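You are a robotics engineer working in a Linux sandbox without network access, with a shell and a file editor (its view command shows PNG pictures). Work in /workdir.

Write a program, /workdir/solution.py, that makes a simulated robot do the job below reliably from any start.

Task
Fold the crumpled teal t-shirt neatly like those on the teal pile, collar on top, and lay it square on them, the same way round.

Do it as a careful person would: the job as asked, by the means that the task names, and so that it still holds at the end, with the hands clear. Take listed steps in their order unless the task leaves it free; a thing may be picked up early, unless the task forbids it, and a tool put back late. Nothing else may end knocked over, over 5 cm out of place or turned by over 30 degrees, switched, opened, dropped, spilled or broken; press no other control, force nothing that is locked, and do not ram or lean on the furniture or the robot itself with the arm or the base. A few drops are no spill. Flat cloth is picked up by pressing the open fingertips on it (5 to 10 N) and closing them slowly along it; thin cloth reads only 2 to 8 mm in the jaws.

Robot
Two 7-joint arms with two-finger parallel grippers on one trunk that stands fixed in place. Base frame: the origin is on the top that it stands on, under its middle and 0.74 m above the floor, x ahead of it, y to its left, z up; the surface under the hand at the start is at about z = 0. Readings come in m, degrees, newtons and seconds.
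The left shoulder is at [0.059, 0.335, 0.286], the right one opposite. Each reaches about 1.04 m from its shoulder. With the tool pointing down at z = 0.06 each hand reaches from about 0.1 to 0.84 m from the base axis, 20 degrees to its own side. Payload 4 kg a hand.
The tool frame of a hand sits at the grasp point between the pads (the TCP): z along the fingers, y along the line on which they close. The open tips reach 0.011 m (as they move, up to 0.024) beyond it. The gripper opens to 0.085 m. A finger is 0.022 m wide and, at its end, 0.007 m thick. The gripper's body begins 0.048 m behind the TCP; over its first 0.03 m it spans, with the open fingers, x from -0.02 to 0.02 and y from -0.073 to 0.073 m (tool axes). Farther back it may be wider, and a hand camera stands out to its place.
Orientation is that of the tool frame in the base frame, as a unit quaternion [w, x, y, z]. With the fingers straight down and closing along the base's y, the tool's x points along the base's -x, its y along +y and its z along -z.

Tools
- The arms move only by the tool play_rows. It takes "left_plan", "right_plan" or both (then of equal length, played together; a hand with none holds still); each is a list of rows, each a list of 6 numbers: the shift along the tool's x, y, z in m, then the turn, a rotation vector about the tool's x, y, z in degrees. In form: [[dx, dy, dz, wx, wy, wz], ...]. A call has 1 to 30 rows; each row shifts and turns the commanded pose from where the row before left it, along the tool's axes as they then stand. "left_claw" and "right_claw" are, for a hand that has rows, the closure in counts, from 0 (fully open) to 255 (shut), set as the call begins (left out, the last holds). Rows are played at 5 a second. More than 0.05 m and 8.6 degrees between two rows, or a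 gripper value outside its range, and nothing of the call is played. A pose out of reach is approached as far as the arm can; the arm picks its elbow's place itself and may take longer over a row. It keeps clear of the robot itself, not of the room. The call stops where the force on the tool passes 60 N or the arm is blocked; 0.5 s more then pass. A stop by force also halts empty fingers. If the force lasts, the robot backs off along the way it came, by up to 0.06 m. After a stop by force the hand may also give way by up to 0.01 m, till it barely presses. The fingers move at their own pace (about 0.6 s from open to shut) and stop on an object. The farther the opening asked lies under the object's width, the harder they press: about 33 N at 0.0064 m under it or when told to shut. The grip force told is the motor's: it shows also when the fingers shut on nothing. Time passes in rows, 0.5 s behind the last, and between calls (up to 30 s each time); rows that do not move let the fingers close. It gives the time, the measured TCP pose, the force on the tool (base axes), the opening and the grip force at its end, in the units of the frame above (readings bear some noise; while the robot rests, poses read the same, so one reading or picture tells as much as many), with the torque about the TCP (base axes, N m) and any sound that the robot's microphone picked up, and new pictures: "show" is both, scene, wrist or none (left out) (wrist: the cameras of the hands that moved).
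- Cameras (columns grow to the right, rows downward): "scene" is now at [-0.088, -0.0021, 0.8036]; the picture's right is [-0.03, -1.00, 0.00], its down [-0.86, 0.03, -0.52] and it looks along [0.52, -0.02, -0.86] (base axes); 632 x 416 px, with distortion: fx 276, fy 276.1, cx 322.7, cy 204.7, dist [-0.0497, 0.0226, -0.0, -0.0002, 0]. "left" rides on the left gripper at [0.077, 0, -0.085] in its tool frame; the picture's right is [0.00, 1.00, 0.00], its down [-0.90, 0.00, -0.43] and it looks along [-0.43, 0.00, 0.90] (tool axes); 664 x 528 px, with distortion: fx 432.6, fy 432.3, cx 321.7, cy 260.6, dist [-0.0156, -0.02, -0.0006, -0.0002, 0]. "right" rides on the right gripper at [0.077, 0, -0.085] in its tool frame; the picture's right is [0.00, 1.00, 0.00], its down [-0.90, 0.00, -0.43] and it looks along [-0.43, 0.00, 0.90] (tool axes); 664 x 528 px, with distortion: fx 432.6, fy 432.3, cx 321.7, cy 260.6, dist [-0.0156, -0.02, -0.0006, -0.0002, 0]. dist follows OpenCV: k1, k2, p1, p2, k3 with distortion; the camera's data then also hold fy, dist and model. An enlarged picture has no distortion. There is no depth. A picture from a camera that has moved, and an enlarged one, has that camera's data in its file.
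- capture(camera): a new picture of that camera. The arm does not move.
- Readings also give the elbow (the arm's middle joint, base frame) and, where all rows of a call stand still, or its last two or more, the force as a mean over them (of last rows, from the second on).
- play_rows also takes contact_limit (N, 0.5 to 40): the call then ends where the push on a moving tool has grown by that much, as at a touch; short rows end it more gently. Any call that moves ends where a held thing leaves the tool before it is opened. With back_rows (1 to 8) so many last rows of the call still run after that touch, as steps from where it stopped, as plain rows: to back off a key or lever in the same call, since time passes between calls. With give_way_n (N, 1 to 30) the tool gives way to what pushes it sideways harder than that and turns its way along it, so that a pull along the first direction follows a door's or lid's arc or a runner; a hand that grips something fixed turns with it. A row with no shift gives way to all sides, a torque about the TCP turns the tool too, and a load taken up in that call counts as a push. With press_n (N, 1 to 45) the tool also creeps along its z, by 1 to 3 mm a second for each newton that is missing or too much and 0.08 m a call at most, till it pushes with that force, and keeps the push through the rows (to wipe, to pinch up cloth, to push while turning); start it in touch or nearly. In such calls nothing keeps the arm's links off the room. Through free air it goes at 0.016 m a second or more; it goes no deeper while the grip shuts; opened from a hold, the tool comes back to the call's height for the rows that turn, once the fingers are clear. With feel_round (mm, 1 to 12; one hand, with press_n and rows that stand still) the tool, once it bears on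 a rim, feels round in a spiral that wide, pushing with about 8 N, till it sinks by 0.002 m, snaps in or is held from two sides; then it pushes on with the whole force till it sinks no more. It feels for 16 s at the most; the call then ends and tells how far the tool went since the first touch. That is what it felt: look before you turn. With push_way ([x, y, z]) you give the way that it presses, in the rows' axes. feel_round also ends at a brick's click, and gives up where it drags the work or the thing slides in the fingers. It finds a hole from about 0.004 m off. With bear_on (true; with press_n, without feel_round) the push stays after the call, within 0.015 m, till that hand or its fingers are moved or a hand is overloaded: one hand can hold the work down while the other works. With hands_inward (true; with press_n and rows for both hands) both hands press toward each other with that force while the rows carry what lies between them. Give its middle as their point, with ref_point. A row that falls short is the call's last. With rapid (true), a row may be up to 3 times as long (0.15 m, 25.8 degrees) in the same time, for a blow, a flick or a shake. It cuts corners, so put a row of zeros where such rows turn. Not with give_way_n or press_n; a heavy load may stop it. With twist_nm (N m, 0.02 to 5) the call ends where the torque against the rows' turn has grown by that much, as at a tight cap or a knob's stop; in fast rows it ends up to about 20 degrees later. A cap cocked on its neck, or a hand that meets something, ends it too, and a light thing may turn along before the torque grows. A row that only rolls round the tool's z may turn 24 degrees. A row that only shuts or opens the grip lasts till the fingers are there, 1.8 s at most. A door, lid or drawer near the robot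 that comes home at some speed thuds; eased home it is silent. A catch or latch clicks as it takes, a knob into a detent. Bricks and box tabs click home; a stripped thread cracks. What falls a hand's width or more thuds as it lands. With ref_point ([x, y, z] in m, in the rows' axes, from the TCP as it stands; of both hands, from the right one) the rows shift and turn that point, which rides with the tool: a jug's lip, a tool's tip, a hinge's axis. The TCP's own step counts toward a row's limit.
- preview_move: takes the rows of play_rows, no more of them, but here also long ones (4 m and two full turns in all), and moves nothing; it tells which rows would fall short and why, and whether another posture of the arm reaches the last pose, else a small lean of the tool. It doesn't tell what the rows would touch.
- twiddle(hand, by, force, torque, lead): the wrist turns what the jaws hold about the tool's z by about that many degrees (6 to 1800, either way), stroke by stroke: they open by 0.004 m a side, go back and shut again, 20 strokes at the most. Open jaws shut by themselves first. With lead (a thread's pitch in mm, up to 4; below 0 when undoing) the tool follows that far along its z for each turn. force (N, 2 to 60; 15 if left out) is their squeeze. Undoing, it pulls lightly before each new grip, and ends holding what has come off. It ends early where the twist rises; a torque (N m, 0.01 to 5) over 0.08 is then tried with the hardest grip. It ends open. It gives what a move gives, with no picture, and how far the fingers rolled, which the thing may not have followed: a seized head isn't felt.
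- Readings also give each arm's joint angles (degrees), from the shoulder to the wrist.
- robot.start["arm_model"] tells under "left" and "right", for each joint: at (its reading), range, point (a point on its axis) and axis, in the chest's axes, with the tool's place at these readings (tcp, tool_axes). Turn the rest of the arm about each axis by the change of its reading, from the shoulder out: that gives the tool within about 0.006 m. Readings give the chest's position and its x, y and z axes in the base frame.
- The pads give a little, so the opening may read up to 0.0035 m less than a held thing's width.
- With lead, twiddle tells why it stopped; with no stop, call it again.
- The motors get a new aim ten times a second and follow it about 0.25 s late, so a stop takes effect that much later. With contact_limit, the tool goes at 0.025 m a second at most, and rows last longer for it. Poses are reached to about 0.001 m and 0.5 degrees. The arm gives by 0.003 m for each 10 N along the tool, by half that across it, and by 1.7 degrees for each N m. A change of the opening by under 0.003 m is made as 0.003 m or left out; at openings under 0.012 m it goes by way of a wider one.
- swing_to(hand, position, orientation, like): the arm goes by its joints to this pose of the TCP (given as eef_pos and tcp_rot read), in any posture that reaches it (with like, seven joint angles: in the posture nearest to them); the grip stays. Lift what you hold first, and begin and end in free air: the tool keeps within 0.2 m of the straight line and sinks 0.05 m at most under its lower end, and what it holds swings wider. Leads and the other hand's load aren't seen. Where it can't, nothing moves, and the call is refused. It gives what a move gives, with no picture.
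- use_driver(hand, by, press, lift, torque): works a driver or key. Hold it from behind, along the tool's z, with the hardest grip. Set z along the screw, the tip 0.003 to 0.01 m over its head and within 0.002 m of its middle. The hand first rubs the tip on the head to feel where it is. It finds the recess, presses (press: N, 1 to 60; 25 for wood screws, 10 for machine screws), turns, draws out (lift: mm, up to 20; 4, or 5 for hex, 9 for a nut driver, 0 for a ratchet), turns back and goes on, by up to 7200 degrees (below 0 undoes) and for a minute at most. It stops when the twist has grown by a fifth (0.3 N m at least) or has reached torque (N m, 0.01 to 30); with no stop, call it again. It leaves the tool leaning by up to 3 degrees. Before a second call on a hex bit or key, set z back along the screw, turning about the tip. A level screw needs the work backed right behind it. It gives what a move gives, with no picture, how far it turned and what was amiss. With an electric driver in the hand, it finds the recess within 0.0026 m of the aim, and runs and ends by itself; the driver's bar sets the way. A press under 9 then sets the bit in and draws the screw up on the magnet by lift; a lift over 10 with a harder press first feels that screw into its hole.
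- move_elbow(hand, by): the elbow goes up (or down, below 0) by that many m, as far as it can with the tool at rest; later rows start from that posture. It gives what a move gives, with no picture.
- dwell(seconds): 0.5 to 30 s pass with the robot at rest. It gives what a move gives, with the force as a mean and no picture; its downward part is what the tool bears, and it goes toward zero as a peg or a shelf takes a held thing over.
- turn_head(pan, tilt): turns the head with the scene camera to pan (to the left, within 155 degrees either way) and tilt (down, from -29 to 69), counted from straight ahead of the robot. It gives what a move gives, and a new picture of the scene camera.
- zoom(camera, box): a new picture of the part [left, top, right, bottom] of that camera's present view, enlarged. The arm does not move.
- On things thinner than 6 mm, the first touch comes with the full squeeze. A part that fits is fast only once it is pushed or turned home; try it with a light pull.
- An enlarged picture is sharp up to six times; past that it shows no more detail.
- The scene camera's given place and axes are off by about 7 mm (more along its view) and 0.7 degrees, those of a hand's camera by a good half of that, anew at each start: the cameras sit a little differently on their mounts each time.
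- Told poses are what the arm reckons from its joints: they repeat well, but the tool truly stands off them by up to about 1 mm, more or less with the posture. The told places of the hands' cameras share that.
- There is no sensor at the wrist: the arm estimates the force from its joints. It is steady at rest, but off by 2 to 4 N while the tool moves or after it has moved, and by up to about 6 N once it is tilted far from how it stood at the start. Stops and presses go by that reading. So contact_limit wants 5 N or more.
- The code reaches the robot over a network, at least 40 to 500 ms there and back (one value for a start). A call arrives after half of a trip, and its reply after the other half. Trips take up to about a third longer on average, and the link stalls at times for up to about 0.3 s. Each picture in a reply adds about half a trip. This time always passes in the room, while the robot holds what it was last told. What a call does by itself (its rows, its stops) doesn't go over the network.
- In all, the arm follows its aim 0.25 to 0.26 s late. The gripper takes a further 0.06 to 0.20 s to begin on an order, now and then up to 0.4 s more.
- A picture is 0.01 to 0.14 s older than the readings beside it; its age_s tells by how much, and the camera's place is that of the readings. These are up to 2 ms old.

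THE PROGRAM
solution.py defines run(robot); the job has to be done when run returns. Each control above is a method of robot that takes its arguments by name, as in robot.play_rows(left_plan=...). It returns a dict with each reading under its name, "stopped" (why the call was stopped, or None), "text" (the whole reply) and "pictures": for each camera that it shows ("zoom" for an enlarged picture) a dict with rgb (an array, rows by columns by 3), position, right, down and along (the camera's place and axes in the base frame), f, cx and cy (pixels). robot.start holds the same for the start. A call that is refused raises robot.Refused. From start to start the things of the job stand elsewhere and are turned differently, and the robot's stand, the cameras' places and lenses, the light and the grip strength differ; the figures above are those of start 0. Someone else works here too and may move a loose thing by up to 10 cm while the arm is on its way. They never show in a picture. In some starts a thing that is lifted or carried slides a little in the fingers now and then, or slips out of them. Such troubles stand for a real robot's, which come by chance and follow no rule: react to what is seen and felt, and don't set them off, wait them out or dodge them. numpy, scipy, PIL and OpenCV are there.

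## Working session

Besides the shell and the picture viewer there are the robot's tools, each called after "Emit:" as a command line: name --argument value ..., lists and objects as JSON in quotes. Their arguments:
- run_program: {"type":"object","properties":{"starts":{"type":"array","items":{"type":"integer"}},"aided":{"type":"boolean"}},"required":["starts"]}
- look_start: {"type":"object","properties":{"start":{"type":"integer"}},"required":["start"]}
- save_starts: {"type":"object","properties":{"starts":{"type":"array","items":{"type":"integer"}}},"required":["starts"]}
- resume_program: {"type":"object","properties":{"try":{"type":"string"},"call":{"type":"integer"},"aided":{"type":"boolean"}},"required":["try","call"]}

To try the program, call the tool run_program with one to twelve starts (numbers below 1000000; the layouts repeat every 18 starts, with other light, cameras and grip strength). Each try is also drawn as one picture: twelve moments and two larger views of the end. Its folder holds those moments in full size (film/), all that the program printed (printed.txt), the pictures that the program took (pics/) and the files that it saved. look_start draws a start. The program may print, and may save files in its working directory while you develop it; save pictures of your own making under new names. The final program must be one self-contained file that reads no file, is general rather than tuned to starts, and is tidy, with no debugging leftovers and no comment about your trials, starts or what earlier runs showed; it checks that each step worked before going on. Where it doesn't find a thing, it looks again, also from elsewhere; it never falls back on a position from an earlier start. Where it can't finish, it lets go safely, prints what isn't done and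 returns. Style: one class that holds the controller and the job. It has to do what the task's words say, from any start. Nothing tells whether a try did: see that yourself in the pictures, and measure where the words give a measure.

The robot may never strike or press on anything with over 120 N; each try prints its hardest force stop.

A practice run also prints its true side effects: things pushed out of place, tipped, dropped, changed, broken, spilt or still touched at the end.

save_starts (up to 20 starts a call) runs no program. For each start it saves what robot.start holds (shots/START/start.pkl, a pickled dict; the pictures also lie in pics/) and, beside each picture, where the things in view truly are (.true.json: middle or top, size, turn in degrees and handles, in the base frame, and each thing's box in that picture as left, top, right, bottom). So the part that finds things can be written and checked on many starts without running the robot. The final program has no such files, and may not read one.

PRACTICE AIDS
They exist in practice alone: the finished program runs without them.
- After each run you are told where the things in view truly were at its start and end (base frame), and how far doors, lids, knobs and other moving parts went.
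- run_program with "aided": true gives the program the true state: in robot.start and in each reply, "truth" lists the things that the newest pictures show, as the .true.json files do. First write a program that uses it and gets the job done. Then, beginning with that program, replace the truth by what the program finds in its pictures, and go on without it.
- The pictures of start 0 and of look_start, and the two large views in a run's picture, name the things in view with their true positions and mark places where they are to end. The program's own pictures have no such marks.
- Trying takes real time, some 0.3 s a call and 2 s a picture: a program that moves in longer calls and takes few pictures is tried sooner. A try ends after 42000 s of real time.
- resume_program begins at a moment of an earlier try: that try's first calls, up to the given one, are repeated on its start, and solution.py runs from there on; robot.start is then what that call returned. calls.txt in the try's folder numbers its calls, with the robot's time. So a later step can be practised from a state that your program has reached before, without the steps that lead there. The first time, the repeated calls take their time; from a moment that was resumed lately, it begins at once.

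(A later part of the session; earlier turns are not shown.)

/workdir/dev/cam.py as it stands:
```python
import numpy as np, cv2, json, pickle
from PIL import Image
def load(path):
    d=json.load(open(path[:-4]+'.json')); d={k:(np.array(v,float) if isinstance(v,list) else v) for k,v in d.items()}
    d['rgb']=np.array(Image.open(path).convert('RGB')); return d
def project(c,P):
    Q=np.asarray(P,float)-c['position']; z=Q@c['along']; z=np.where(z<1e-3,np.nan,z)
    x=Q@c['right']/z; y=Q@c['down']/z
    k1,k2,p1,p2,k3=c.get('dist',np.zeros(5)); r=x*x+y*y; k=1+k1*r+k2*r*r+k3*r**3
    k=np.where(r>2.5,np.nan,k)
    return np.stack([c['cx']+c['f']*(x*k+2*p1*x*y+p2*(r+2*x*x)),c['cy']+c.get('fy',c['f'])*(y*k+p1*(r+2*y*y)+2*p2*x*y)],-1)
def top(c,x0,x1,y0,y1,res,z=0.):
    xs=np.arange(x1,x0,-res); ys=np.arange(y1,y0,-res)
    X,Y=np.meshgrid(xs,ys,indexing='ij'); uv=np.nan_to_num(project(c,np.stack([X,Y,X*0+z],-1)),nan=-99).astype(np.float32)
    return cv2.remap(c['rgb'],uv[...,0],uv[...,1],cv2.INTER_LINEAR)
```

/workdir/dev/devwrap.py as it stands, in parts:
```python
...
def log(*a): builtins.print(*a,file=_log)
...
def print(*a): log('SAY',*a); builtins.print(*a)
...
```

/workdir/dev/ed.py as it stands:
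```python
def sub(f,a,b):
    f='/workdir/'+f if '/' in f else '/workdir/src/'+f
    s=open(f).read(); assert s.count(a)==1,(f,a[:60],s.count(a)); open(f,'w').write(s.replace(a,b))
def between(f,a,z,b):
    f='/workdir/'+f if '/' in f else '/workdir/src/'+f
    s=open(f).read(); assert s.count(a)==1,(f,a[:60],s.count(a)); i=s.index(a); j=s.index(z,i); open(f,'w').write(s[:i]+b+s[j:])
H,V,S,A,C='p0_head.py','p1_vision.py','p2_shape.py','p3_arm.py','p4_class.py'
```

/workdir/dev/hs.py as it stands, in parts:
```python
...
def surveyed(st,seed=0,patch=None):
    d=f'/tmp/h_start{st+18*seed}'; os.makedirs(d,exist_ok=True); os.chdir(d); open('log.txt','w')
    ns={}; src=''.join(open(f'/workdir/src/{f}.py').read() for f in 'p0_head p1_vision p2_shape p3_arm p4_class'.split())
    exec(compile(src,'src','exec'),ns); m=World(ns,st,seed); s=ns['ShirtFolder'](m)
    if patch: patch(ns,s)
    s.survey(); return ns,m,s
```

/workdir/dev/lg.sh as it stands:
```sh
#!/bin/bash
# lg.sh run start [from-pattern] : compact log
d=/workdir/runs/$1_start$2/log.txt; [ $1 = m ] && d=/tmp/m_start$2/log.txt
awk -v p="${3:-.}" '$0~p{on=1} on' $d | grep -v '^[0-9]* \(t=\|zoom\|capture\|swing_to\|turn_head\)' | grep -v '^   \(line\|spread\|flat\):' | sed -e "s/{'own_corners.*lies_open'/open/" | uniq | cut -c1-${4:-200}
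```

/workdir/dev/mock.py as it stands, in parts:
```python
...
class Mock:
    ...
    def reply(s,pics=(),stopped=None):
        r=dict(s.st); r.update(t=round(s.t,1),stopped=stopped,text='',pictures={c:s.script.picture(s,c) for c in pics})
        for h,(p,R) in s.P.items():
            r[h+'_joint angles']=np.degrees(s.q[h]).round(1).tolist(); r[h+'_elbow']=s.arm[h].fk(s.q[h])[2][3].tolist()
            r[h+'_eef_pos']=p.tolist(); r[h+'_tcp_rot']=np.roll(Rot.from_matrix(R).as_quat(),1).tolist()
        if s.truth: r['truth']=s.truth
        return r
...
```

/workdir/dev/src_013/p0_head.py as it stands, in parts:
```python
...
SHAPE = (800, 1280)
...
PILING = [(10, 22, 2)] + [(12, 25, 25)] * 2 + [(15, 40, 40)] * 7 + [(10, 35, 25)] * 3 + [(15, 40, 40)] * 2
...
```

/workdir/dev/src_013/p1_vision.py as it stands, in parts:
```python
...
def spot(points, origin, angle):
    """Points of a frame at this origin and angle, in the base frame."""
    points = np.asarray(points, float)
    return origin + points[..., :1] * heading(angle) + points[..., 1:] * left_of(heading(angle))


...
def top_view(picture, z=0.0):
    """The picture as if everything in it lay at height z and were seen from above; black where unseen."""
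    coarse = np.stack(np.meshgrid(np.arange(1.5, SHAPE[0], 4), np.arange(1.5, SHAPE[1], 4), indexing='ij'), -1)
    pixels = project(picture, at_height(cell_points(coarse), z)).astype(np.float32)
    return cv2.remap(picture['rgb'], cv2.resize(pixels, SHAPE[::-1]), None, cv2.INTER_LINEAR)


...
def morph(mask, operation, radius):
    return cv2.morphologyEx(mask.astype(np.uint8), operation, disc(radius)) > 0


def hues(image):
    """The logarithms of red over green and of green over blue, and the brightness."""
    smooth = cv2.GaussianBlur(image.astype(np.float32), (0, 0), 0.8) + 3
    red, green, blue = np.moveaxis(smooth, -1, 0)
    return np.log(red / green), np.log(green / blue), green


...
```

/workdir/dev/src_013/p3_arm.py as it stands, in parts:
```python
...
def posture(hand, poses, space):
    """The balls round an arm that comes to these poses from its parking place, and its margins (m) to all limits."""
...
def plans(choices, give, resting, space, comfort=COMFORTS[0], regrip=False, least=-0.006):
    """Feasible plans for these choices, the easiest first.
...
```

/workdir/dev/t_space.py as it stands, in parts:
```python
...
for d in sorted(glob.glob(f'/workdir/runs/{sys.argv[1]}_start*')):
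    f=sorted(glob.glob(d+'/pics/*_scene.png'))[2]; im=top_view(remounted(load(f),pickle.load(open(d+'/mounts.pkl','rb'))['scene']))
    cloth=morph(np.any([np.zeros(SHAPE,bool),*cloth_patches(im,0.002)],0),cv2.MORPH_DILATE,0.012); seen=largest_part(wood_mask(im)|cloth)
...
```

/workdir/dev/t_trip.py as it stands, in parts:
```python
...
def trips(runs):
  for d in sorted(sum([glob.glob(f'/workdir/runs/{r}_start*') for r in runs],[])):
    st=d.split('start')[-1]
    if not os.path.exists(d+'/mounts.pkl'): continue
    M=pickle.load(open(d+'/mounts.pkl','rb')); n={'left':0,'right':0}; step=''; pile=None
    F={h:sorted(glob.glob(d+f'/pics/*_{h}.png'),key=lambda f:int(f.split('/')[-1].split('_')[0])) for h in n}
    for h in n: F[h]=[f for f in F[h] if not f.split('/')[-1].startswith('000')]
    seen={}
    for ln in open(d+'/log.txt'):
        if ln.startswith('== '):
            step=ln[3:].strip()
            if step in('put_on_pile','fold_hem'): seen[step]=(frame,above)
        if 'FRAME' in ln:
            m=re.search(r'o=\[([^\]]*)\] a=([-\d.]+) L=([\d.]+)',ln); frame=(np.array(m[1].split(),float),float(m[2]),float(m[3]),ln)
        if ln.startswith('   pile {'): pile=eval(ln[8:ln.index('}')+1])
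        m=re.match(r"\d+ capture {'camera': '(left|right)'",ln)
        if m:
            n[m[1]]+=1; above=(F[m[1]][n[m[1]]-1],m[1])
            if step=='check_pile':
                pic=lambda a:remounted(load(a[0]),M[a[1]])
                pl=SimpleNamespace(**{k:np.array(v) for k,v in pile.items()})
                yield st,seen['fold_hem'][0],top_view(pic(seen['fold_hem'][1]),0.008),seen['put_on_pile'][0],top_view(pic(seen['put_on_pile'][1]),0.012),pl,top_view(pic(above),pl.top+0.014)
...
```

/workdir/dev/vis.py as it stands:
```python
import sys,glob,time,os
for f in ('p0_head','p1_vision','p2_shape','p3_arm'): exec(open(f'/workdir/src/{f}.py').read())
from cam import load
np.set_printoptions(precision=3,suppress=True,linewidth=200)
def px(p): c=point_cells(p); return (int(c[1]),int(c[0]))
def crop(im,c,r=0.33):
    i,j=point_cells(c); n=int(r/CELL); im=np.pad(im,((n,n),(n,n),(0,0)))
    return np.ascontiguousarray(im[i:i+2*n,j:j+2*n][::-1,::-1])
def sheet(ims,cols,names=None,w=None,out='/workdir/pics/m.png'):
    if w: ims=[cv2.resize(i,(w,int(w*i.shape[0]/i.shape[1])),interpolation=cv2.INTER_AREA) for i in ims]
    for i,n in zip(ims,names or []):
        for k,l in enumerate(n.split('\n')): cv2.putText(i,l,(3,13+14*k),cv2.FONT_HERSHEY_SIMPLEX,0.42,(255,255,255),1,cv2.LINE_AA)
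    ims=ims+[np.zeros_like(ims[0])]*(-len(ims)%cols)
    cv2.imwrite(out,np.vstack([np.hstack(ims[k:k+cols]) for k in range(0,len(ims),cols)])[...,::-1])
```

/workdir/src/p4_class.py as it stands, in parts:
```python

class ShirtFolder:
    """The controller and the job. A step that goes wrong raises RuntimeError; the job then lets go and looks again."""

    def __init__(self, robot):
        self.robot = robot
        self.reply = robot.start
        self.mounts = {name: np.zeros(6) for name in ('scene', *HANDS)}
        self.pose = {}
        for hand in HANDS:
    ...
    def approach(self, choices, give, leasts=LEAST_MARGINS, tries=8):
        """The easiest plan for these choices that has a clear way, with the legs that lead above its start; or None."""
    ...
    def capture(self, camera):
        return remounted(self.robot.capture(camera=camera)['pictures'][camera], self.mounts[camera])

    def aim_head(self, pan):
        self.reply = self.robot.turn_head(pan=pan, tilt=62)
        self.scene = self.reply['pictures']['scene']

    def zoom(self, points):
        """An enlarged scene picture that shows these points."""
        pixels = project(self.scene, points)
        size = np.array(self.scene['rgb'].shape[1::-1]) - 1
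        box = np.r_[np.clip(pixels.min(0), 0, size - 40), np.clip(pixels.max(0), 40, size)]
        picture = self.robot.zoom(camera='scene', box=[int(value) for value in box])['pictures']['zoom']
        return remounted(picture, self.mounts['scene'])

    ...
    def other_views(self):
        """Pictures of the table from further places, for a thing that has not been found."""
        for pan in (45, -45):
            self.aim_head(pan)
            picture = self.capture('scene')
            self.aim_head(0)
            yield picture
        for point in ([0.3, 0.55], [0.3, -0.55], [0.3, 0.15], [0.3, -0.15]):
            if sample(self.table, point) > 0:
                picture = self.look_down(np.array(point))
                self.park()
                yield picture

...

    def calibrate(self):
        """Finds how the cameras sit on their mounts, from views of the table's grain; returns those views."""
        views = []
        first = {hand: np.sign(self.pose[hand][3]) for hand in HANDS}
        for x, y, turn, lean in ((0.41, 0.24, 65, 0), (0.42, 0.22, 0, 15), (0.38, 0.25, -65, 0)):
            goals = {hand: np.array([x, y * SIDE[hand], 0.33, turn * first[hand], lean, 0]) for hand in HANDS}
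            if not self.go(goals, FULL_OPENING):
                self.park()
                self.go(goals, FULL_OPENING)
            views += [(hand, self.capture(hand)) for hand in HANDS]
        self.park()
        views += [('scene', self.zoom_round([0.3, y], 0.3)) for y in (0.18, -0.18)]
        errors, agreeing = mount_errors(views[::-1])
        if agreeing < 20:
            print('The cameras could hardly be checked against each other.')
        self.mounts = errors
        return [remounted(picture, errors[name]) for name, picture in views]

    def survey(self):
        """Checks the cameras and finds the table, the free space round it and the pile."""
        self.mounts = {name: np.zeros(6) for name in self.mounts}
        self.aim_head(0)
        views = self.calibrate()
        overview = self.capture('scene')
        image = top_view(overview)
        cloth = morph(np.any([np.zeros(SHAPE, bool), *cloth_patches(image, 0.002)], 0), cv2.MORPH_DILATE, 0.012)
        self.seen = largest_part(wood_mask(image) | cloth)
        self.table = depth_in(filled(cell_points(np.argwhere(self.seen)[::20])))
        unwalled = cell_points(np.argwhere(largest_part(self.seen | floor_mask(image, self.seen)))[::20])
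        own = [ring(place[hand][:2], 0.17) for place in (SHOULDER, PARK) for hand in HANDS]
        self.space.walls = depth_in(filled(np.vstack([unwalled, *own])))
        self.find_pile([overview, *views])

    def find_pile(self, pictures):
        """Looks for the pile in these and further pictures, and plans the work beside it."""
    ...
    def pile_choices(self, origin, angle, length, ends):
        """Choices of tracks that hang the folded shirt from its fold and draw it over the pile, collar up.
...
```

```bash
cd /workdir/dev; cat > real.py <<'EOF'
"""a ShirtFolder (from src) with the survey state of a recorded try"""
import glob,pickle,re,os,sys,time,numpy as np
from cam import load
def source():
    ns={}; exec(compile(''.join(open(f'/workdir/src/{f}.py').read() for f in 'p0_head p1_vision p2_shape p3_arm p4_class'.split()),'src','exec'),ns); return ns
class Stop(Exception): pass
def recorded(d,ns=None,which=0):
    ns=ns or source(); st=int(d.split('start')[-1]); start=pickle.load(open(f'/workdir/shots/{st%18}/start.pkl','rb'))
    R=type('R',(),dict(start=start,Refused=Stop))(); s=ns['ShirtFolder'](R); M=pickle.load(open(d+'/mounts.pkl','rb'))
    over=ns['remounted'](load(sorted(glob.glob(d+'/pics/*_scene.png'))[2]),M['scene'])
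    s.aim_head=lambda p:None; s.calibrate=lambda:[]; s.capture=lambda c:over; s.find_pile=lambda p:None; s.survey(); s.mounts=M; s.over=over
    for k in('aim_head','calibrate','capture','find_pile'): delattr(s,k)
    ln=[l for l in open(d+'/log.txt') if l.startswith('   pile {')][which]; p=ns['SimpleNamespace'](**{k:np.array(v) for k,v in eval(ln[8:ln.index('}')+1]).items()})
    p.corners=ns['spot'](np.array([[1,1],[1,-1],[-1,-1],[-1,1]])*[p.length/2,p.width/2],p.centre,p.angle); s.pile=p
    s.space.pile,s.space.top=-ns['depth_in'](ns['filled'](p.corners)),p.top+.004
    s.pose={h:ns['PARK'][h].copy() for h in ns['HANDS']}; s.reply=dict(s.reply); s.reply['left_joint angles']=[-4,0,0,98,0,82,0]; s.reply['right_joint angles']=[4,0,0,98,0,82,0]
    return ns,s
EOF
cat > r1.py <<'EOF'
from real import *
import cv2
ims=[]
for d in ('013_start634','012_start598','011_start490','013_start647'):
    ns,s=recorded('/workdir/runs/'+d); globals().update({k:v for k,v in ns.items() if not k.startswith('__')})
    np.set_printoptions(precision=3,suppress=True,linewidth=200)
    o=spot([.2,0],np.array([.34,.16]),-90); ch=s.pile_choices(o,-90,.22,[0,0])
    P=s.approach(ch,PILING); print(d,vars(s.pile)['centre'],P and (P.choice,P.cost))
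    F=plans(ch,PILING,s.pose,s.space,regrip=True,least=-1)
    for f in F[:3]:
        N='trunk table walls pile far near bend twist back sway'.split()
        for h,t in f.tracks.items():
            m=posture(h,t,s.space)[1]; i,k=np.unravel_index(m.argmin(),m.shape); print('   ',f.choice,round(f.cost),h,i,N[k],m.min().round(3),t[i])
    im=top_view(s.over).copy(); im[abs(s.space.walls)<.002]=255; im[abs(s.table)<.002]=(255,0,0); ims.append(im[::-1,::-1])
cv2.imwrite('/workdir/pics/m.png',cv2.resize(np.vstack([np.hstack(ims[:2]),np.hstack(ims[2:])]),None,fx=.6,fy=.6)[...,::-1])
EOF
python3 r1.py
```

```text
013_start634 [ 0.165 -0.643] None
    0 10 left 12 pile 0.002 [  0.089  -0.581   0.051 -93.861 -24.743 -58.337]
    0 10 right 13 walls -0.02 [  0.041  -0.711   0.051  86.139 -24.715  -8.481]
    2 11 left 12 pile 0.002 [  0.089  -0.581   0.051 -93.861 -24.743 -58.337]
    2 11 right 13 walls -0.02 [  0.041  -0.711   0.051  86.139 -24.715  -8.481]
    4 11 left 12 pile 0.002 [  0.089  -0.581   0.051 -93.861 -24.743 -58.337]
    4 11 right 13 walls -0.02 [  0.041  -0.711   0.051  86.139 -24.715  -8.481]
012_start598 [ 0.165 -0.643] (0, np.float64(1.8076183772816452))
    0 2 left 13 pile 0.004 [  0.05   -0.582   0.054 -93.757 -30.69  -46.363]
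    0 2 right 12 pile 0.013 [  0.081  -0.709   0.054 -93.757  15.003   0.902]
    2 2 left 13 pile 0.004 [  0.05   -0.582   0.054 -93.757 -30.69  -46.363]
    2 2 right 12 pile 0.013 [  0.081  -0.709   0.054 -93.757  15.003   0.902]
    4 3 left 13 pile 0.004 [  0.05   -0.582   0.054 -93.757 -30.69  -46.363]
    4 3 right 12 pile 0.013 [  0.081  -0.709   0.054 -93.757  15.003   0.902]
011_start490 [ 0.166 -0.643] (0, np.float64(2.135811758167889))
    0 2 left 13 pile 0.004 [  0.049  -0.582   0.054 -93.587 -30.776 -46.313]
    0 2 right 12 pile 0.012 [  0.081  -0.709   0.054 -93.587  15.682 -20.15 ]
    2 3 left 13 pile 0.004 [  0.049  -0.582   0.054 -93.587 -30.776 -46.313]
    2 3 right 12 pile 0.012 [  0.081  -0.709   0.054 -93.587  15.682 -20.15 ]
    4 3 left 13 pile 0.004 [  0.049  -0.582   0.054 -93.587 -30.776 -46.313]
    4 3 right 12 pile 0.012 [  0.081  -0.709   0.054 -93.587  15.682 -20.15 ]
013_start647 [ 0.166 -0.543] (0, np.float64(1.5674819968899183))
    0 2 left 13 pile 0.008 [  0.043  -0.481   0.051 -91.104 -36.598 -25.554]
    0 2 right 12 pile 0.013 [  0.081  -0.609   0.051 -91.104  14.996   0.535]
    2 2 left 13 pile 0.008 [  0.043  -0.481   0.051 -91.104 -36.598 -25.554]
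    2 2 right 12 pile 0.013 [  0.081  -0.609   0.051 -91.104  14.996   0.535]
    4 3 left 13 pile 0.008 [  0.043  -0.481   0.051 -91.104 -36.598 -25.554]
    4 3 right 12 pile 0.013 [  0.081  -0.609   0.051 -91.104  14.996   0.535]
```

View /workdir/pics/m.png

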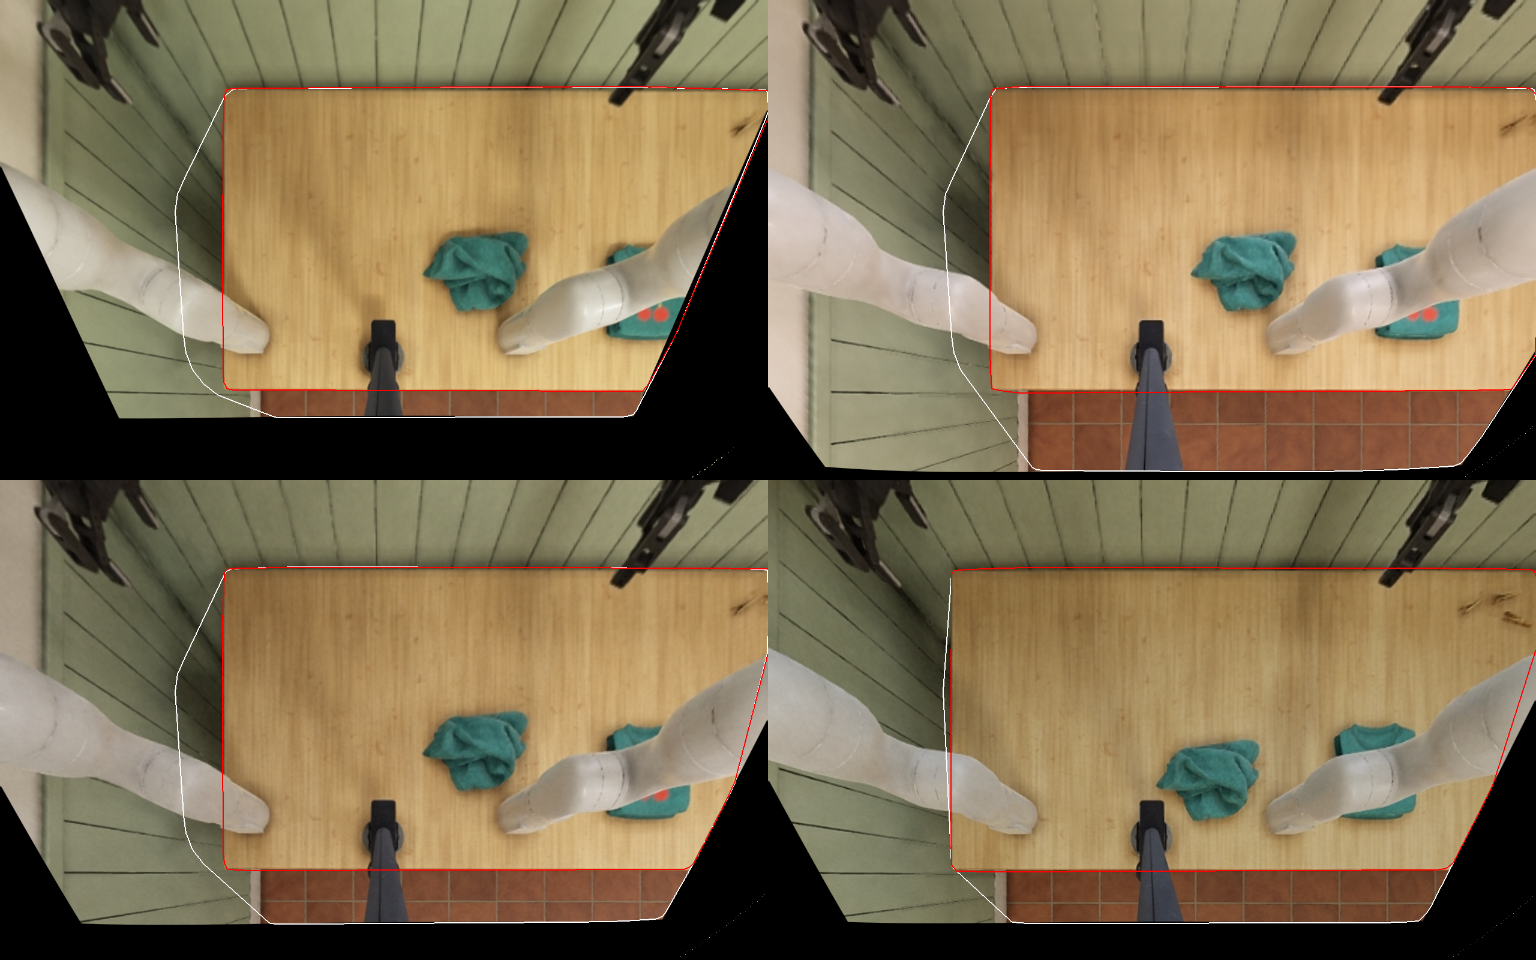

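```bash
cd /workdir/dev; cat looks.py; for s in 637 648 669 643 647; do echo "--- $s"; ./lg.sh 013 $s 'take_off' 130 | grep -v 'not clear\|no plan\|SCENE\|pile {' | head -70 | awk '{printf "%s | ", substr($0,1,60)} END{print ""}' | sed -e 's/   LOOK [0-9]* at=\[[^]]*\]//g' | cut -c1-2200; done
```

```text
"""looks.py run start[,start..] [size] [from] : top views of every LOOK, a row per start"""
import sys,re,glob,pickle,cv2,numpy as np
from vis import *
from cam import load
run=sys.argv[1]; size=int(sys.argv[3]) if len(sys.argv)>3 else 170; first=sys.argv[4] if len(sys.argv)>4 else None; half=float(sys.argv[5]) if len(sys.argv)>5 else .33
rows=[]
for st in sys.argv[2].split(','):
    d=f'/workdir/runs/{run}_start{st}'; M=pickle.load(open(d+'/mounts.pkl','rb')); row=[]; step='start'; on=first in(None,'-')
    L=open(d+'/log.txt').read().split('\n')[:600]
    Z=sorted(glob.glob(d+'/pics/*_zoom.png'),key=lambda f:int(f.split('/')[-1].split('_')[0])); nz=0
    for i,ln in enumerate(L):
        nz+=bool(re.match(r'\d+ zoom',ln))
        if ln.startswith('== '): step=ln[3:].replace('spread_by_','').replace('take_','')
        if ln.startswith('TROUBLE'): step+='!'
        m=re.match(r'\s+LOOK (\d+)',ln)
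        if m:
            if first and (first in step or (first=='hem' and 'let_go' in step)): on=True
            if not on: continue
            f=Z[nz-1]; p=remounted(load(f),M['scene']); im=top_view(p,0.004)
            P=cloth_patches(im); c=re.search(r"at=(\[.*?\])",ln)
            c=np.array(eval(c[1])) if c else np.array([.33,0])
            P=min(P,key=lambda q:distance(cell_points(np.argwhere(q).mean(0)),c)); c=np.argwhere(P); c=(c.min(0)+c.max(0))//2; h=int(half/CELL)
            im=np.pad(im,((h,h),(h,h),(0,0)))[c[0]:c[0]+2*h,c[1]:c[1]+2*h][::-1,::-1]
            im=cv2.resize(im,(size,size),interpolation=cv2.INTER_AREA if size<2*h else cv2.INTER_CUBIC); cv2.putText(im,f'{st}:{m[1]} {step}',(2,11),0,.38,(255,255,255),1); row.append(im)
    rows.append(row)
n=min(max(map(len,rows)),1700//size); out=[]
for r in rows:
    for k in range(0,len(r),n): q=r[k:k+n]; out.append(np.hstack(q+[np.zeros((size,size,3),np.uint8)]*(n-len(q))))
cv2.imwrite('/workdir/pics/m.png',np.vstack(out)[...,::-1])
--- 637
== take_off_pile | == let_go |    END None None |  area=0.028 print=0.0008 {} | == draw_out | == take_far_tip |  area=0.041 print=0.0002 {} |    front_faces_robot False |  area=0.071 print=0.0003 {} | == draw_out | == take_far_tip |  area=0.036 print=0.0000 {} |    front_faces_robot False |  area=0.056 print=0.0012 {} | == spread_by_hem |    front_faces_robot False |  area=0.108 print=0.0000 {} |    rough 4.93 lays 1 1 |    FRAME o=[0.363 0.113] a=-97.8 L=0.385 W=0.279 neck=0.074  |    fold_on False | == draw_out | == take_far_tip |  area=0.056 print=0.0000 {} |    front_faces_robot False |  area=0.095 print=0.0000 {} | == spread_by_hem |    front_faces_robot True |  area=0.136 print=0.0000 {} |    rough 1.07 lays 1 2 |    FRAME o=[ 0.2   -0.216] a=60.5 L=0.418 W=0.318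 neck=-0.01 |    folding cost 4.498906707011333 | == fold_side 1.0 0.07 0.063 |  area=0.095 print=0.0000 {} |    rough 35.60 lays 1 2 |    FRAME o=[ 0.223 -0.246] a=59.0 L=0.424 W=0.217 neck=0.034 | == fold_side -1.0 0.059 0.045 |  area=0.066 print=0.0000 {} |    rough 35.69 lays 1 2 |    FRAME o=[ 0.204 -0.235] a=60.4 L=0.428 W=0.156 neck=-0.00 | == fold_hem |  area=0.034 print=0.0000 {} |    rough 30.43 lays 1 2 |    FRAME o=[ 0.307 -0.058] a=60.6 L=0.217 W=0.159 neck=-0.00 | == put_on_pile | SAY Starting this step again: a hand holds only the outer la | == let_go |  area=0.034 print=0.0000 {} |    rough 30.45 lays 1 2 |    FRAME o=[ 0.31  -0.054] a=61.0 L=0.218 W=0.158 neck=0.000 | == put_on_pile | == check_pile |    SQUARE True -0.021 [False] |    END The shirt lies folded on the pile. None | SAY The shirt lies folded on the pile. | 
--- 648
== take_off_pile | == let_go |    END None None |  area=0.028 print=0.0012 {} | == draw_out | == take_far_tip |  area=0.041 print=0.0000 {} |    front_faces_robot False |  area=0.095 print=0.0000 {} | == spread_by_cuff |    front_faces_robot False |  area=0.102 print=0.0004 {} | == draw_out | == take_far_tip |  area=0.051 print=0.0006 {} |    front_faces_robot False |  area=0.055 print=0.0000 {} | == draw_out | == take_far_tip |  area=0.040 print=0.0000 {} |    front_faces_robot False |  area=0.051 print=0.0000 {} | == draw_out | == take_far_tip |  area=0.048 print=0.0001 {} |    front_faces_robot False |  area=0.054 print=0.0000 {} | == draw_out | == take_far_tip |  area=0.044 print=0.0000 {} |    front_faces_robot False |  area=0.060 print=0.0000 {} | == spread_by_cuff |    front_faces_robot False |  area=0.076 print=0.0010 {} | == spread_by_hem |    front_faces_robot False |  area=0.077 print=0.0000 {} |    rough 5.76 lays 2 1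 |    FRAME o=[0.399 0.123] a=-105.7 L=0.313 W=0.279 neck=-0.05 |    fold_on False | == draw_out | == take_far_tip |  area=0.060 print=0.0000 {} |  area=0.059 print=0.0000 {} |    front_faces_robot False |  area=0.083 print=0.0007 {} | == spread_by_cuff |    front_faces_robot False |  area=0.093 print=0.0000 {} | == spread_by_hem |    front_faces_robot True |  area=0.133 print=0.0000 {} |    rough 1.07 lays 2 2 |    FRAME o=[ 0.222 -0.224] a=57.6 L=0.427 W=0.314 neck=-0.01 |    folding cost 3.4304260166819933 | == fold_side 1.0 0.069 0.062 |  area=0.093 print=0.0000 {} |    rough 35.69 lays 2 2 |    FRAME o=[ 0.254 -0.248] a=57.2 L=0.428 W=0.222 neck=0.032 | == fold_side -1.0 0.059 0.05 |  area=0.071 print=0.0000 {} |    rough 10.71 lays 2 2 |    FRAME o=[ 0.237 -0.24 ] a=57.7 L=0.426 W=0.177 neck=0.006 | == fold_hem |  area=0.036 print=0.0000 {} |    rough 30.34 lays 2 2 |    FRAME o=[ 0.345 -0.066] a=57.6 L=0.214 W=0.178 neck=0.010 | == put_on_pile | == check_pile | 
--- 669
== take_off_pile | == let_go |    END None None |  area=0.030 print=0.0009 {} | == draw_out | == take_far_tip |  area=0.048 print=0.0000 {} |    front_faces_robot False |  area=0.075 print=0.0002 {} | == spread_by_hem |    front_faces_robot True |  area=0.123 print=0.0000 {} |    rough 2.18 lays 1 1 |    FRAME o=[ 0.185 -0.241] a=56.9 L=0.419 W=0.288 neck=-0.01 |    fold_on False | == spread_by_hem |    front_faces_robot True |  area=0.124 print=0.0000 {} |    rough 1.75 lays 2 2 |    FRAME o=[ 0.18  -0.243] a=56.5 L=0.419 W=0.293 neck=-0.01 |    fold_on False | == spread_by_hem |    front_faces_robot True |  area=0.123 print=0.0000 {} |    rough 1.58 lays 3 3 |    FRAME o=[ 0.178 -0.246] a=54.1 L=0.408 W=0.295 neck=-0.00 |    fold_on False | == spread_by_hem |    front_faces_robot True |  area=0.122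 print=0.0000 {} |    rough 1.61 lays 4 4 |    FRAME o=[ 0.176 -0.249] a=52.0 L=0.403 W=0.295 neck=-0.00 |    fold_on False | == spread_by_hem |    front_faces_robot True |  area=0.121 print=0.0000 {} |    rough 1.51 lays 5 5 |    FRAME o=[ 0.176 -0.253] a=52.0 L=0.399 W=0.301 neck=-0.01 |    fold_on False | == spread_by_hem |    front_faces_robot True |  area=0.124 print=0.0000 {} |    rough 1.47 lays 6 6 |    FRAME o=[ 0.175 -0.255] a=53.3 L=0.400 W=0.302 neck=-0.01 |    fold_on False | == draw_out | == take_far_tip |  area=0.057 print=0.0000 {} |    front_faces_robot False |  area=0.071 print=0.0000 {} | == draw_out | == take_far_tip |  area=0.039 print=0.0000 {} |    front_faces_robot False |  area=0.040 print=0.0000 {} | == draw_out | == take_far_tip |  area=0.049 print=0.0003 {} |    front_faces_robot False |  area=0.105 print=0.0012 {} | == spread_by_hem |    front_faces_robot False |  area=0.127 print=0.0000 {} |    rough 0.98 lays 1 7 |    FRAME o=[0.364 0.09 ] a=-105.7 L=0.410 W=0.313 neck=-0.00 |    folding cost 3.9289922613984545 | == fold_side 1.0 0.077 0.07 |  area=0.093 print=0.0000 {} |    rough 6.71 lays 1 7 |    FRAME o=[0.334 0.108] a=-107.1 L=0.413 W=0.229 neck=0.036 | 
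--- 643
== take_off_pile | == let_go |    END None None |  area=0.028 print=0.0011 {} | == draw_out | == take_far_tip |  area=0.025 print=0.0004 {} |    front_faces_robot True |  area=0.048 print=0.0001 {} | == draw_out | == take_far_tip |  area=0.061 print=0.0000 {} |    front_faces_robot False |  area=0.047 print=0.0000 {} | == draw_out | == take_far_tip |  area=0.057 print=0.0000 {} |    front_faces_robot False |  area=0.082 print=0.0000 {} | == spread_by_cuff |    front_faces_robot False |  area=0.102 print=0.0000 {} | == spread_by_hem |    front_faces_robot False |  area=0.132 print=0.0000 {} |    rough 0.72 lays 2 1 |    FRAME o=[ 0.268 -0.189] a=88.0 L=0.439 W=0.313 neck=-0.00 |    folding cost 10.469217643705646 | == fold_side 1.0 0.077 0.07 |  area=0.094 print=0.0000 {} |    rough 35.93 lays 2 1 |    FRAME o=[ 0.303 -0.191] a=87.2 L=0.437 W=0.227 neck=0.034 | == fold_side -1.0 0.056 0.044 |  area=0.073 print=0.0000 {} |    rough 35.95 lays 2 1 |    FRAME o=[ 0.268 -0.193] a=85.5 L=0.438 W=0.158 neck=0.014 | == fold_hem |  area=0.038 print=0.0000 {} |    rough 10.80 lays 2 1 |    FRAME o=[0.272 0.028] a=84.3 L=0.218 W=0.176 neck=0.006 r | == put_on_pile | == check_pile |    SQUARE False -0.046 [False] |    END Not done: the shirt is on the pile, but does not lie  | SAY Not done: the shirt is on the pile, but does not lie squ | 
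--- 647
== take_off_pile | == let_go |    END None None |  area=0.026 print=0.0013 {} | == draw_out | == take_far_tip |  area=0.067 print=0.0009 {} |    front_faces_robot False |  area=0.087 print=0.0009 {} | == spread_by_cuff |    front_faces_robot False |  area=0.089 print=0.0000 {} | == spread_by_hem |    front_faces_robot False |  area=0.116 print=0.0000 {} |    rough 2.04 lays 2 1 |    FRAME o=[0.414 0.15 ] a=-103.4 L=0.427 W=0.293 neck=-0.01 |    fold_on False | == spread_by_hem |    front_faces_robot False |  area=0.115 print=0.0000 {} |    rough 2.12 lays 3 2 |    FRAME o=[0.421 0.139] a=-107.0 L=0.414 W=0.300 neck=-0.01 |    fold_on False | == draw_out | == take_far_tip |  area=0.062 print=0.0000 {} |    front_faces_robot False |  area=0.072 print=0.0000 {} | == spread_by_hem |    front_faces_robot False |  area=0.095 print=0.0000 {} |    rough 7.05 lays 1 3 |    FRAME o=[ 0.453 -0.112] a=126.2 L=0.425 W=0.224 neck=-0.0 |    fold_on False | == draw_out | == take_far_tip |  area=0.056 print=0.0000 {} |    front_faces_robot False |  area=0.054 print=0.0000 {} | == draw_out | == take_far_tip |  area=0.050 print=0.0000 {} |    front_faces_robot False |  area=0.107 print=0.0000 {} | == spread_by_hem |    front_faces_robot False |  area=0.121 print=0.0000 {} |    rough 1.76 lays 1 4 |    FRAME o=[ 0.422 -0.141] a=108.8 L=0.437 W=0.305 neck=-0.0 |    fold_on False | == spread_by_hem |    front_faces_robot False |  area=0.129 print=0.0000 {} |    rough 1.58 lays 2 5 |    FRAME o=[0.416 0.143] a=-101.7 L=0.424 W=0.312 neck=0.002 |    fold_on False | == spread_by_hem |    front_faces_robot False |  area=0.133 print=0.0000 {} |    rough 1.20 lays 3 6 |    FRAME o=[0.415 0.149] a=-102.1 L=0.421 W=0.320 neck=0.000 |    folding cost 3.0164260024955327 | == fold_side 1.0 0.084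 0.077 | SAY Starting this step again: a hand has no cloth | == let_go |  area=0.134 print=0.0000 {} |    rough 0.93 lays 3 6 |    FRAME o=[0.427 0.152] a=-103.1 L=0.423 W=0.317 neck=-0.00 |    folding cost 3.442514661533014 | 
```

```bash
cd /workdir/dev; sed -i 's/\[:600\]//' looks.py; python3 looks.py 013 637,648,669,643,647 165 let_go 0.3
```

```text
(no output)
```

View /workdir/pics/m.png

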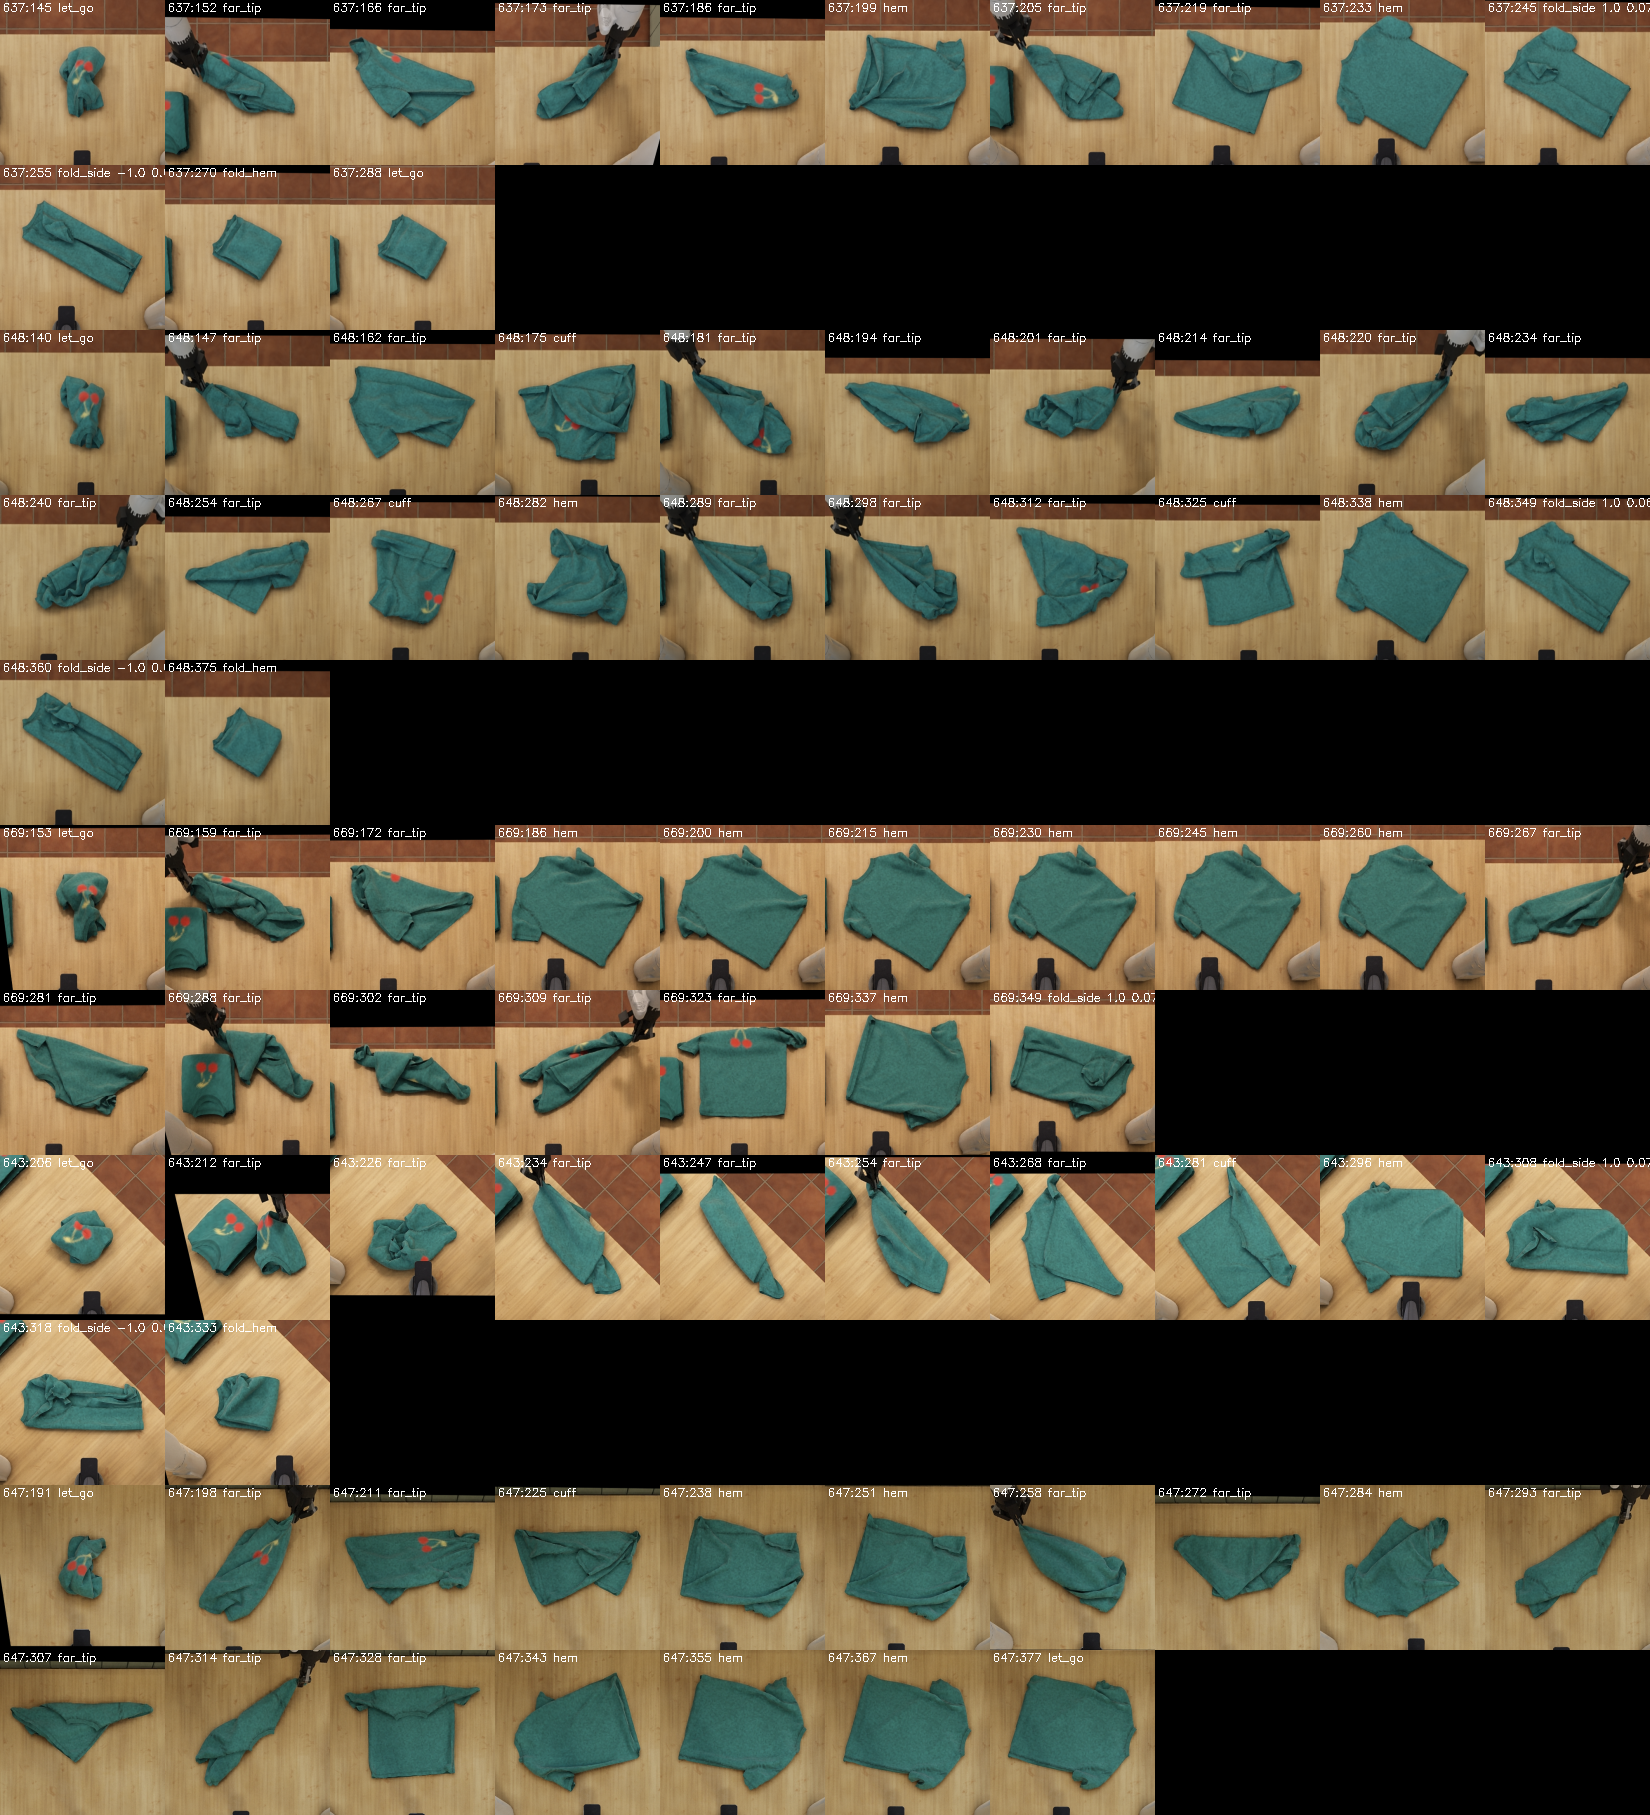

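```bash
cd /workdir/dev; cat > e.py <<'EOF'
from ed import *
sub(C,'''    def zoom(self, points):
''','''    def overviews(self, *pans):
        """Scene pictures with the head at these pans; it ends straight ahead."""
        pictures = []
        for pan in pans:
            self.aim_head(pan)
            pictures.append(self.capture('scene'))
        if pans[-1]:
            self.aim_head(0)
        return pictures

    def zoom(self, points):
''')
sub(C,'''        for pan in (45, -45):
            self.aim_head(pan)
            picture = self.capture('scene')
            self.aim_head(0)
            yield picture
''','''        yield from self.overviews(45, -45)
''')
sub(C,'''        overview = self.capture('scene')
        image = top_view(overview)
        cloth =''','''        overviews = self.overviews(-30, 30, 0)
        image = mosaic(overviews)
        cloth =''')
sub(C,"self.find_pile([overview, *views])","self.find_pile([*overviews[::-1], *views])")
sub(V,'''def hues(image):''','''def mosaic(pictures):
    """The top views of these pictures, each laid over the one before."""
    image = np.zeros(SHAPE + (3,), np.uint8)
    for view in map(top_view, pictures):
        shown = morph(view.max(-1) > 0, cv2.MORPH_ERODE, 0.006)
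        image[shown] = view[shown]
    return image


def hues(image):''')
EOF
python3 e.py
cat > mkx.py <<'EOF'
import pickle,numpy as np
M=pickle.load(open('/workdir/runs/013_start637/mounts.pkl','rb')); S=pickle.load(open('/workdir/shots/7/start.pkl','rb'))
open('x_state.py','w').write('X_MOUNTS=%r\nX_MODEL=%r\n'%({k:v.tolist() for k,v in M.items()},{h:{k:np.array(v).tolist() for k,v in m.items()} for h,m in S['arm_model'].items() if h in('left','right')}))
print(type(S['arm_model']['left']['at']),S['arm_model'].keys())
EOF
python3 mkx.py; cat x_state.py | cut -c1-600; grep -B12 -m1 '== put_on_pile' ../runs/013_start637/log.txt | cut -c1-220; sed -n 110,120p ../runs/013_start637/calls.txt; cat mk.sh
```

```text
<class 'list'> dict_keys(['left', 'right'])
X_MOUNTS={'scene': [-0.001141054342552597, -0.001955260958234732, 0.0022667323788556864, -0.004736504468878381, -0.010524680952424934, 0.005572430898830117], 'left': [-0.0023771927416791324, 0.002351408704333406, 0.006089452903180516, -0.001676111889810097, 0.0016400873374803851, -0.0014399720323467608], 'right': [-0.0007527324317830018, 0.001519542237061279, -0.0006875418284835436, -0.002246115066839263, 0.00045445772638506415, -0.0026755663847785912]}
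X_MODEL={'left': {'at': [-2.51, 19.23, -40.96, 80.99, 12.53, 84.37, 141.91], 'range': [[-175.0, 175.0], [-126.0, 126.0], [-175.0, 175.0], [2.0, 145.0], [-175.0, 175.0], [-117.0, 117.0], [-175.0, 175.0]], 'point': [[0.06, 0.33, -0.1283], [0.0598, 0.3354, 0.0], [0.1287, 0.3448, 0.1987], [0.1942, 0.3428, 0.3987], [0.3537, 0.2099, 0.3797], [0.4366, 0.1448, 0.3693], [0.4366, 0.1446, 0.2019]], 'axis': [[0.0, 0.0, -1.0], [-0.0438, 0.999, 0.0], [0.329, 0.0144, 0.9442], [0.5853, 0.7816, -0.2159], [0.7835, -0.6137, -0.0978], [0.6167, 0.7872, 0.0], [0.0003, -0.0002, -1.0]], 'slides': [False, False, False
105 t=280.8 w=3331 n=1  l: [ 0.248 -0.17   0.017] [178.  -0.   0.] F[-1. -0.  0.] o=0.0224 e[0.26 0.07 0.55] j[ 53  52 -29  86  30  50  90] r: [ 0.377 -0.199  0.017] [-2.  0. -0.] F[-0.  1.  0.] o=0.0221 e[ 0.27 -0.25  0
106 t=282.8 w=3371 n=7  l: [ 0.246 -0.22   0.088] [178.  -0.  -4.] F[-0.  0.  0.] o=0.0224 e[0.25 0.08 0.57] j[ 54  49 -32  77  27  58  92] r: [ 0.376 -0.248  0.088] [-2.  0.  3.] F[-0.  1. -3.] o=0.0221 e[ 0.2  -0.32  0
107 t=287.3 w=3376 n=18  l: [0.369 0.351 0.331] [-100.   -0.   -0.] F[-1. -1. -0.] o=0.0224 e[0.06 0.34 0.71] j[-17   0 -13  98   0  82 104] r: [ 0.369 -0.35   0.329] [-2. -0. -0.] F[ 0.  2. -1.] o=0.0221 e[ 0.06 -0.34  
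108 zoom {'camera': 'scene', 'box': [56, 131, 287, 341]}
109 zoom {'camera': 'scene', 'box': [202, 114, 451, 339]}
   LOOK 109 at=[0.321, -0.113] area=0.033 print=0.0000 {}
110 t=290.4 w=3384 n=7  r: [ 0.28  -0.099  0.343] [-20.  16.  -6.] F[ 0. -0.  1.] o=0.0851 e[ 0.05 -0.34  0.71] j[ 29  -2 -33 100  16  80 -85]
111 capture {'camera': 'right'}
112 t=292.8 w=3389 n=7  r: [ 0.37  -0.351  0.329] [-20.   0.   0.] F[0. 2. 1.] o=0.0851 e[ 0.06 -0.34  0.71] j[ -3   0   1  98   0  82 -16]
   SCENE o=[ 0.329 -0.012] a=-95.6 L=0.209 W=0.161 
   rough 30.26 lays 2 2
   FRAME o=[ 0.322 -0.011] a=-93.1 L=0.210 W=0.166 neck=-0.004 res=4.7 left=[84. 82. 83. 83. 81.] right=[80. 83. 83. 84. 79.] out=[1, 1] drop=[ 6. 46.]
== put_on_pile
110 290.4 s play_rows
111 290.5 s capture
112 292.8 s play_rows
113 295.1 s play_rows
114 295.3 s capture
115 297.9 s play_rows
116 301.9 s play_rows
117 302.0 s zoom
118 303.7 s play_rows
119 305.4 s play_rows
120 308.2 s play_rows
#!/bin/bash
cd /workdir; cat src/p0_head.py src/p1_vision.py src/p2_shape.py src/p3_arm.py src/p4_class.py > solution.py; for f in "$@"; do cat dev/$f >> solution.py; done; python3 -m py_compile solution.py; date
```

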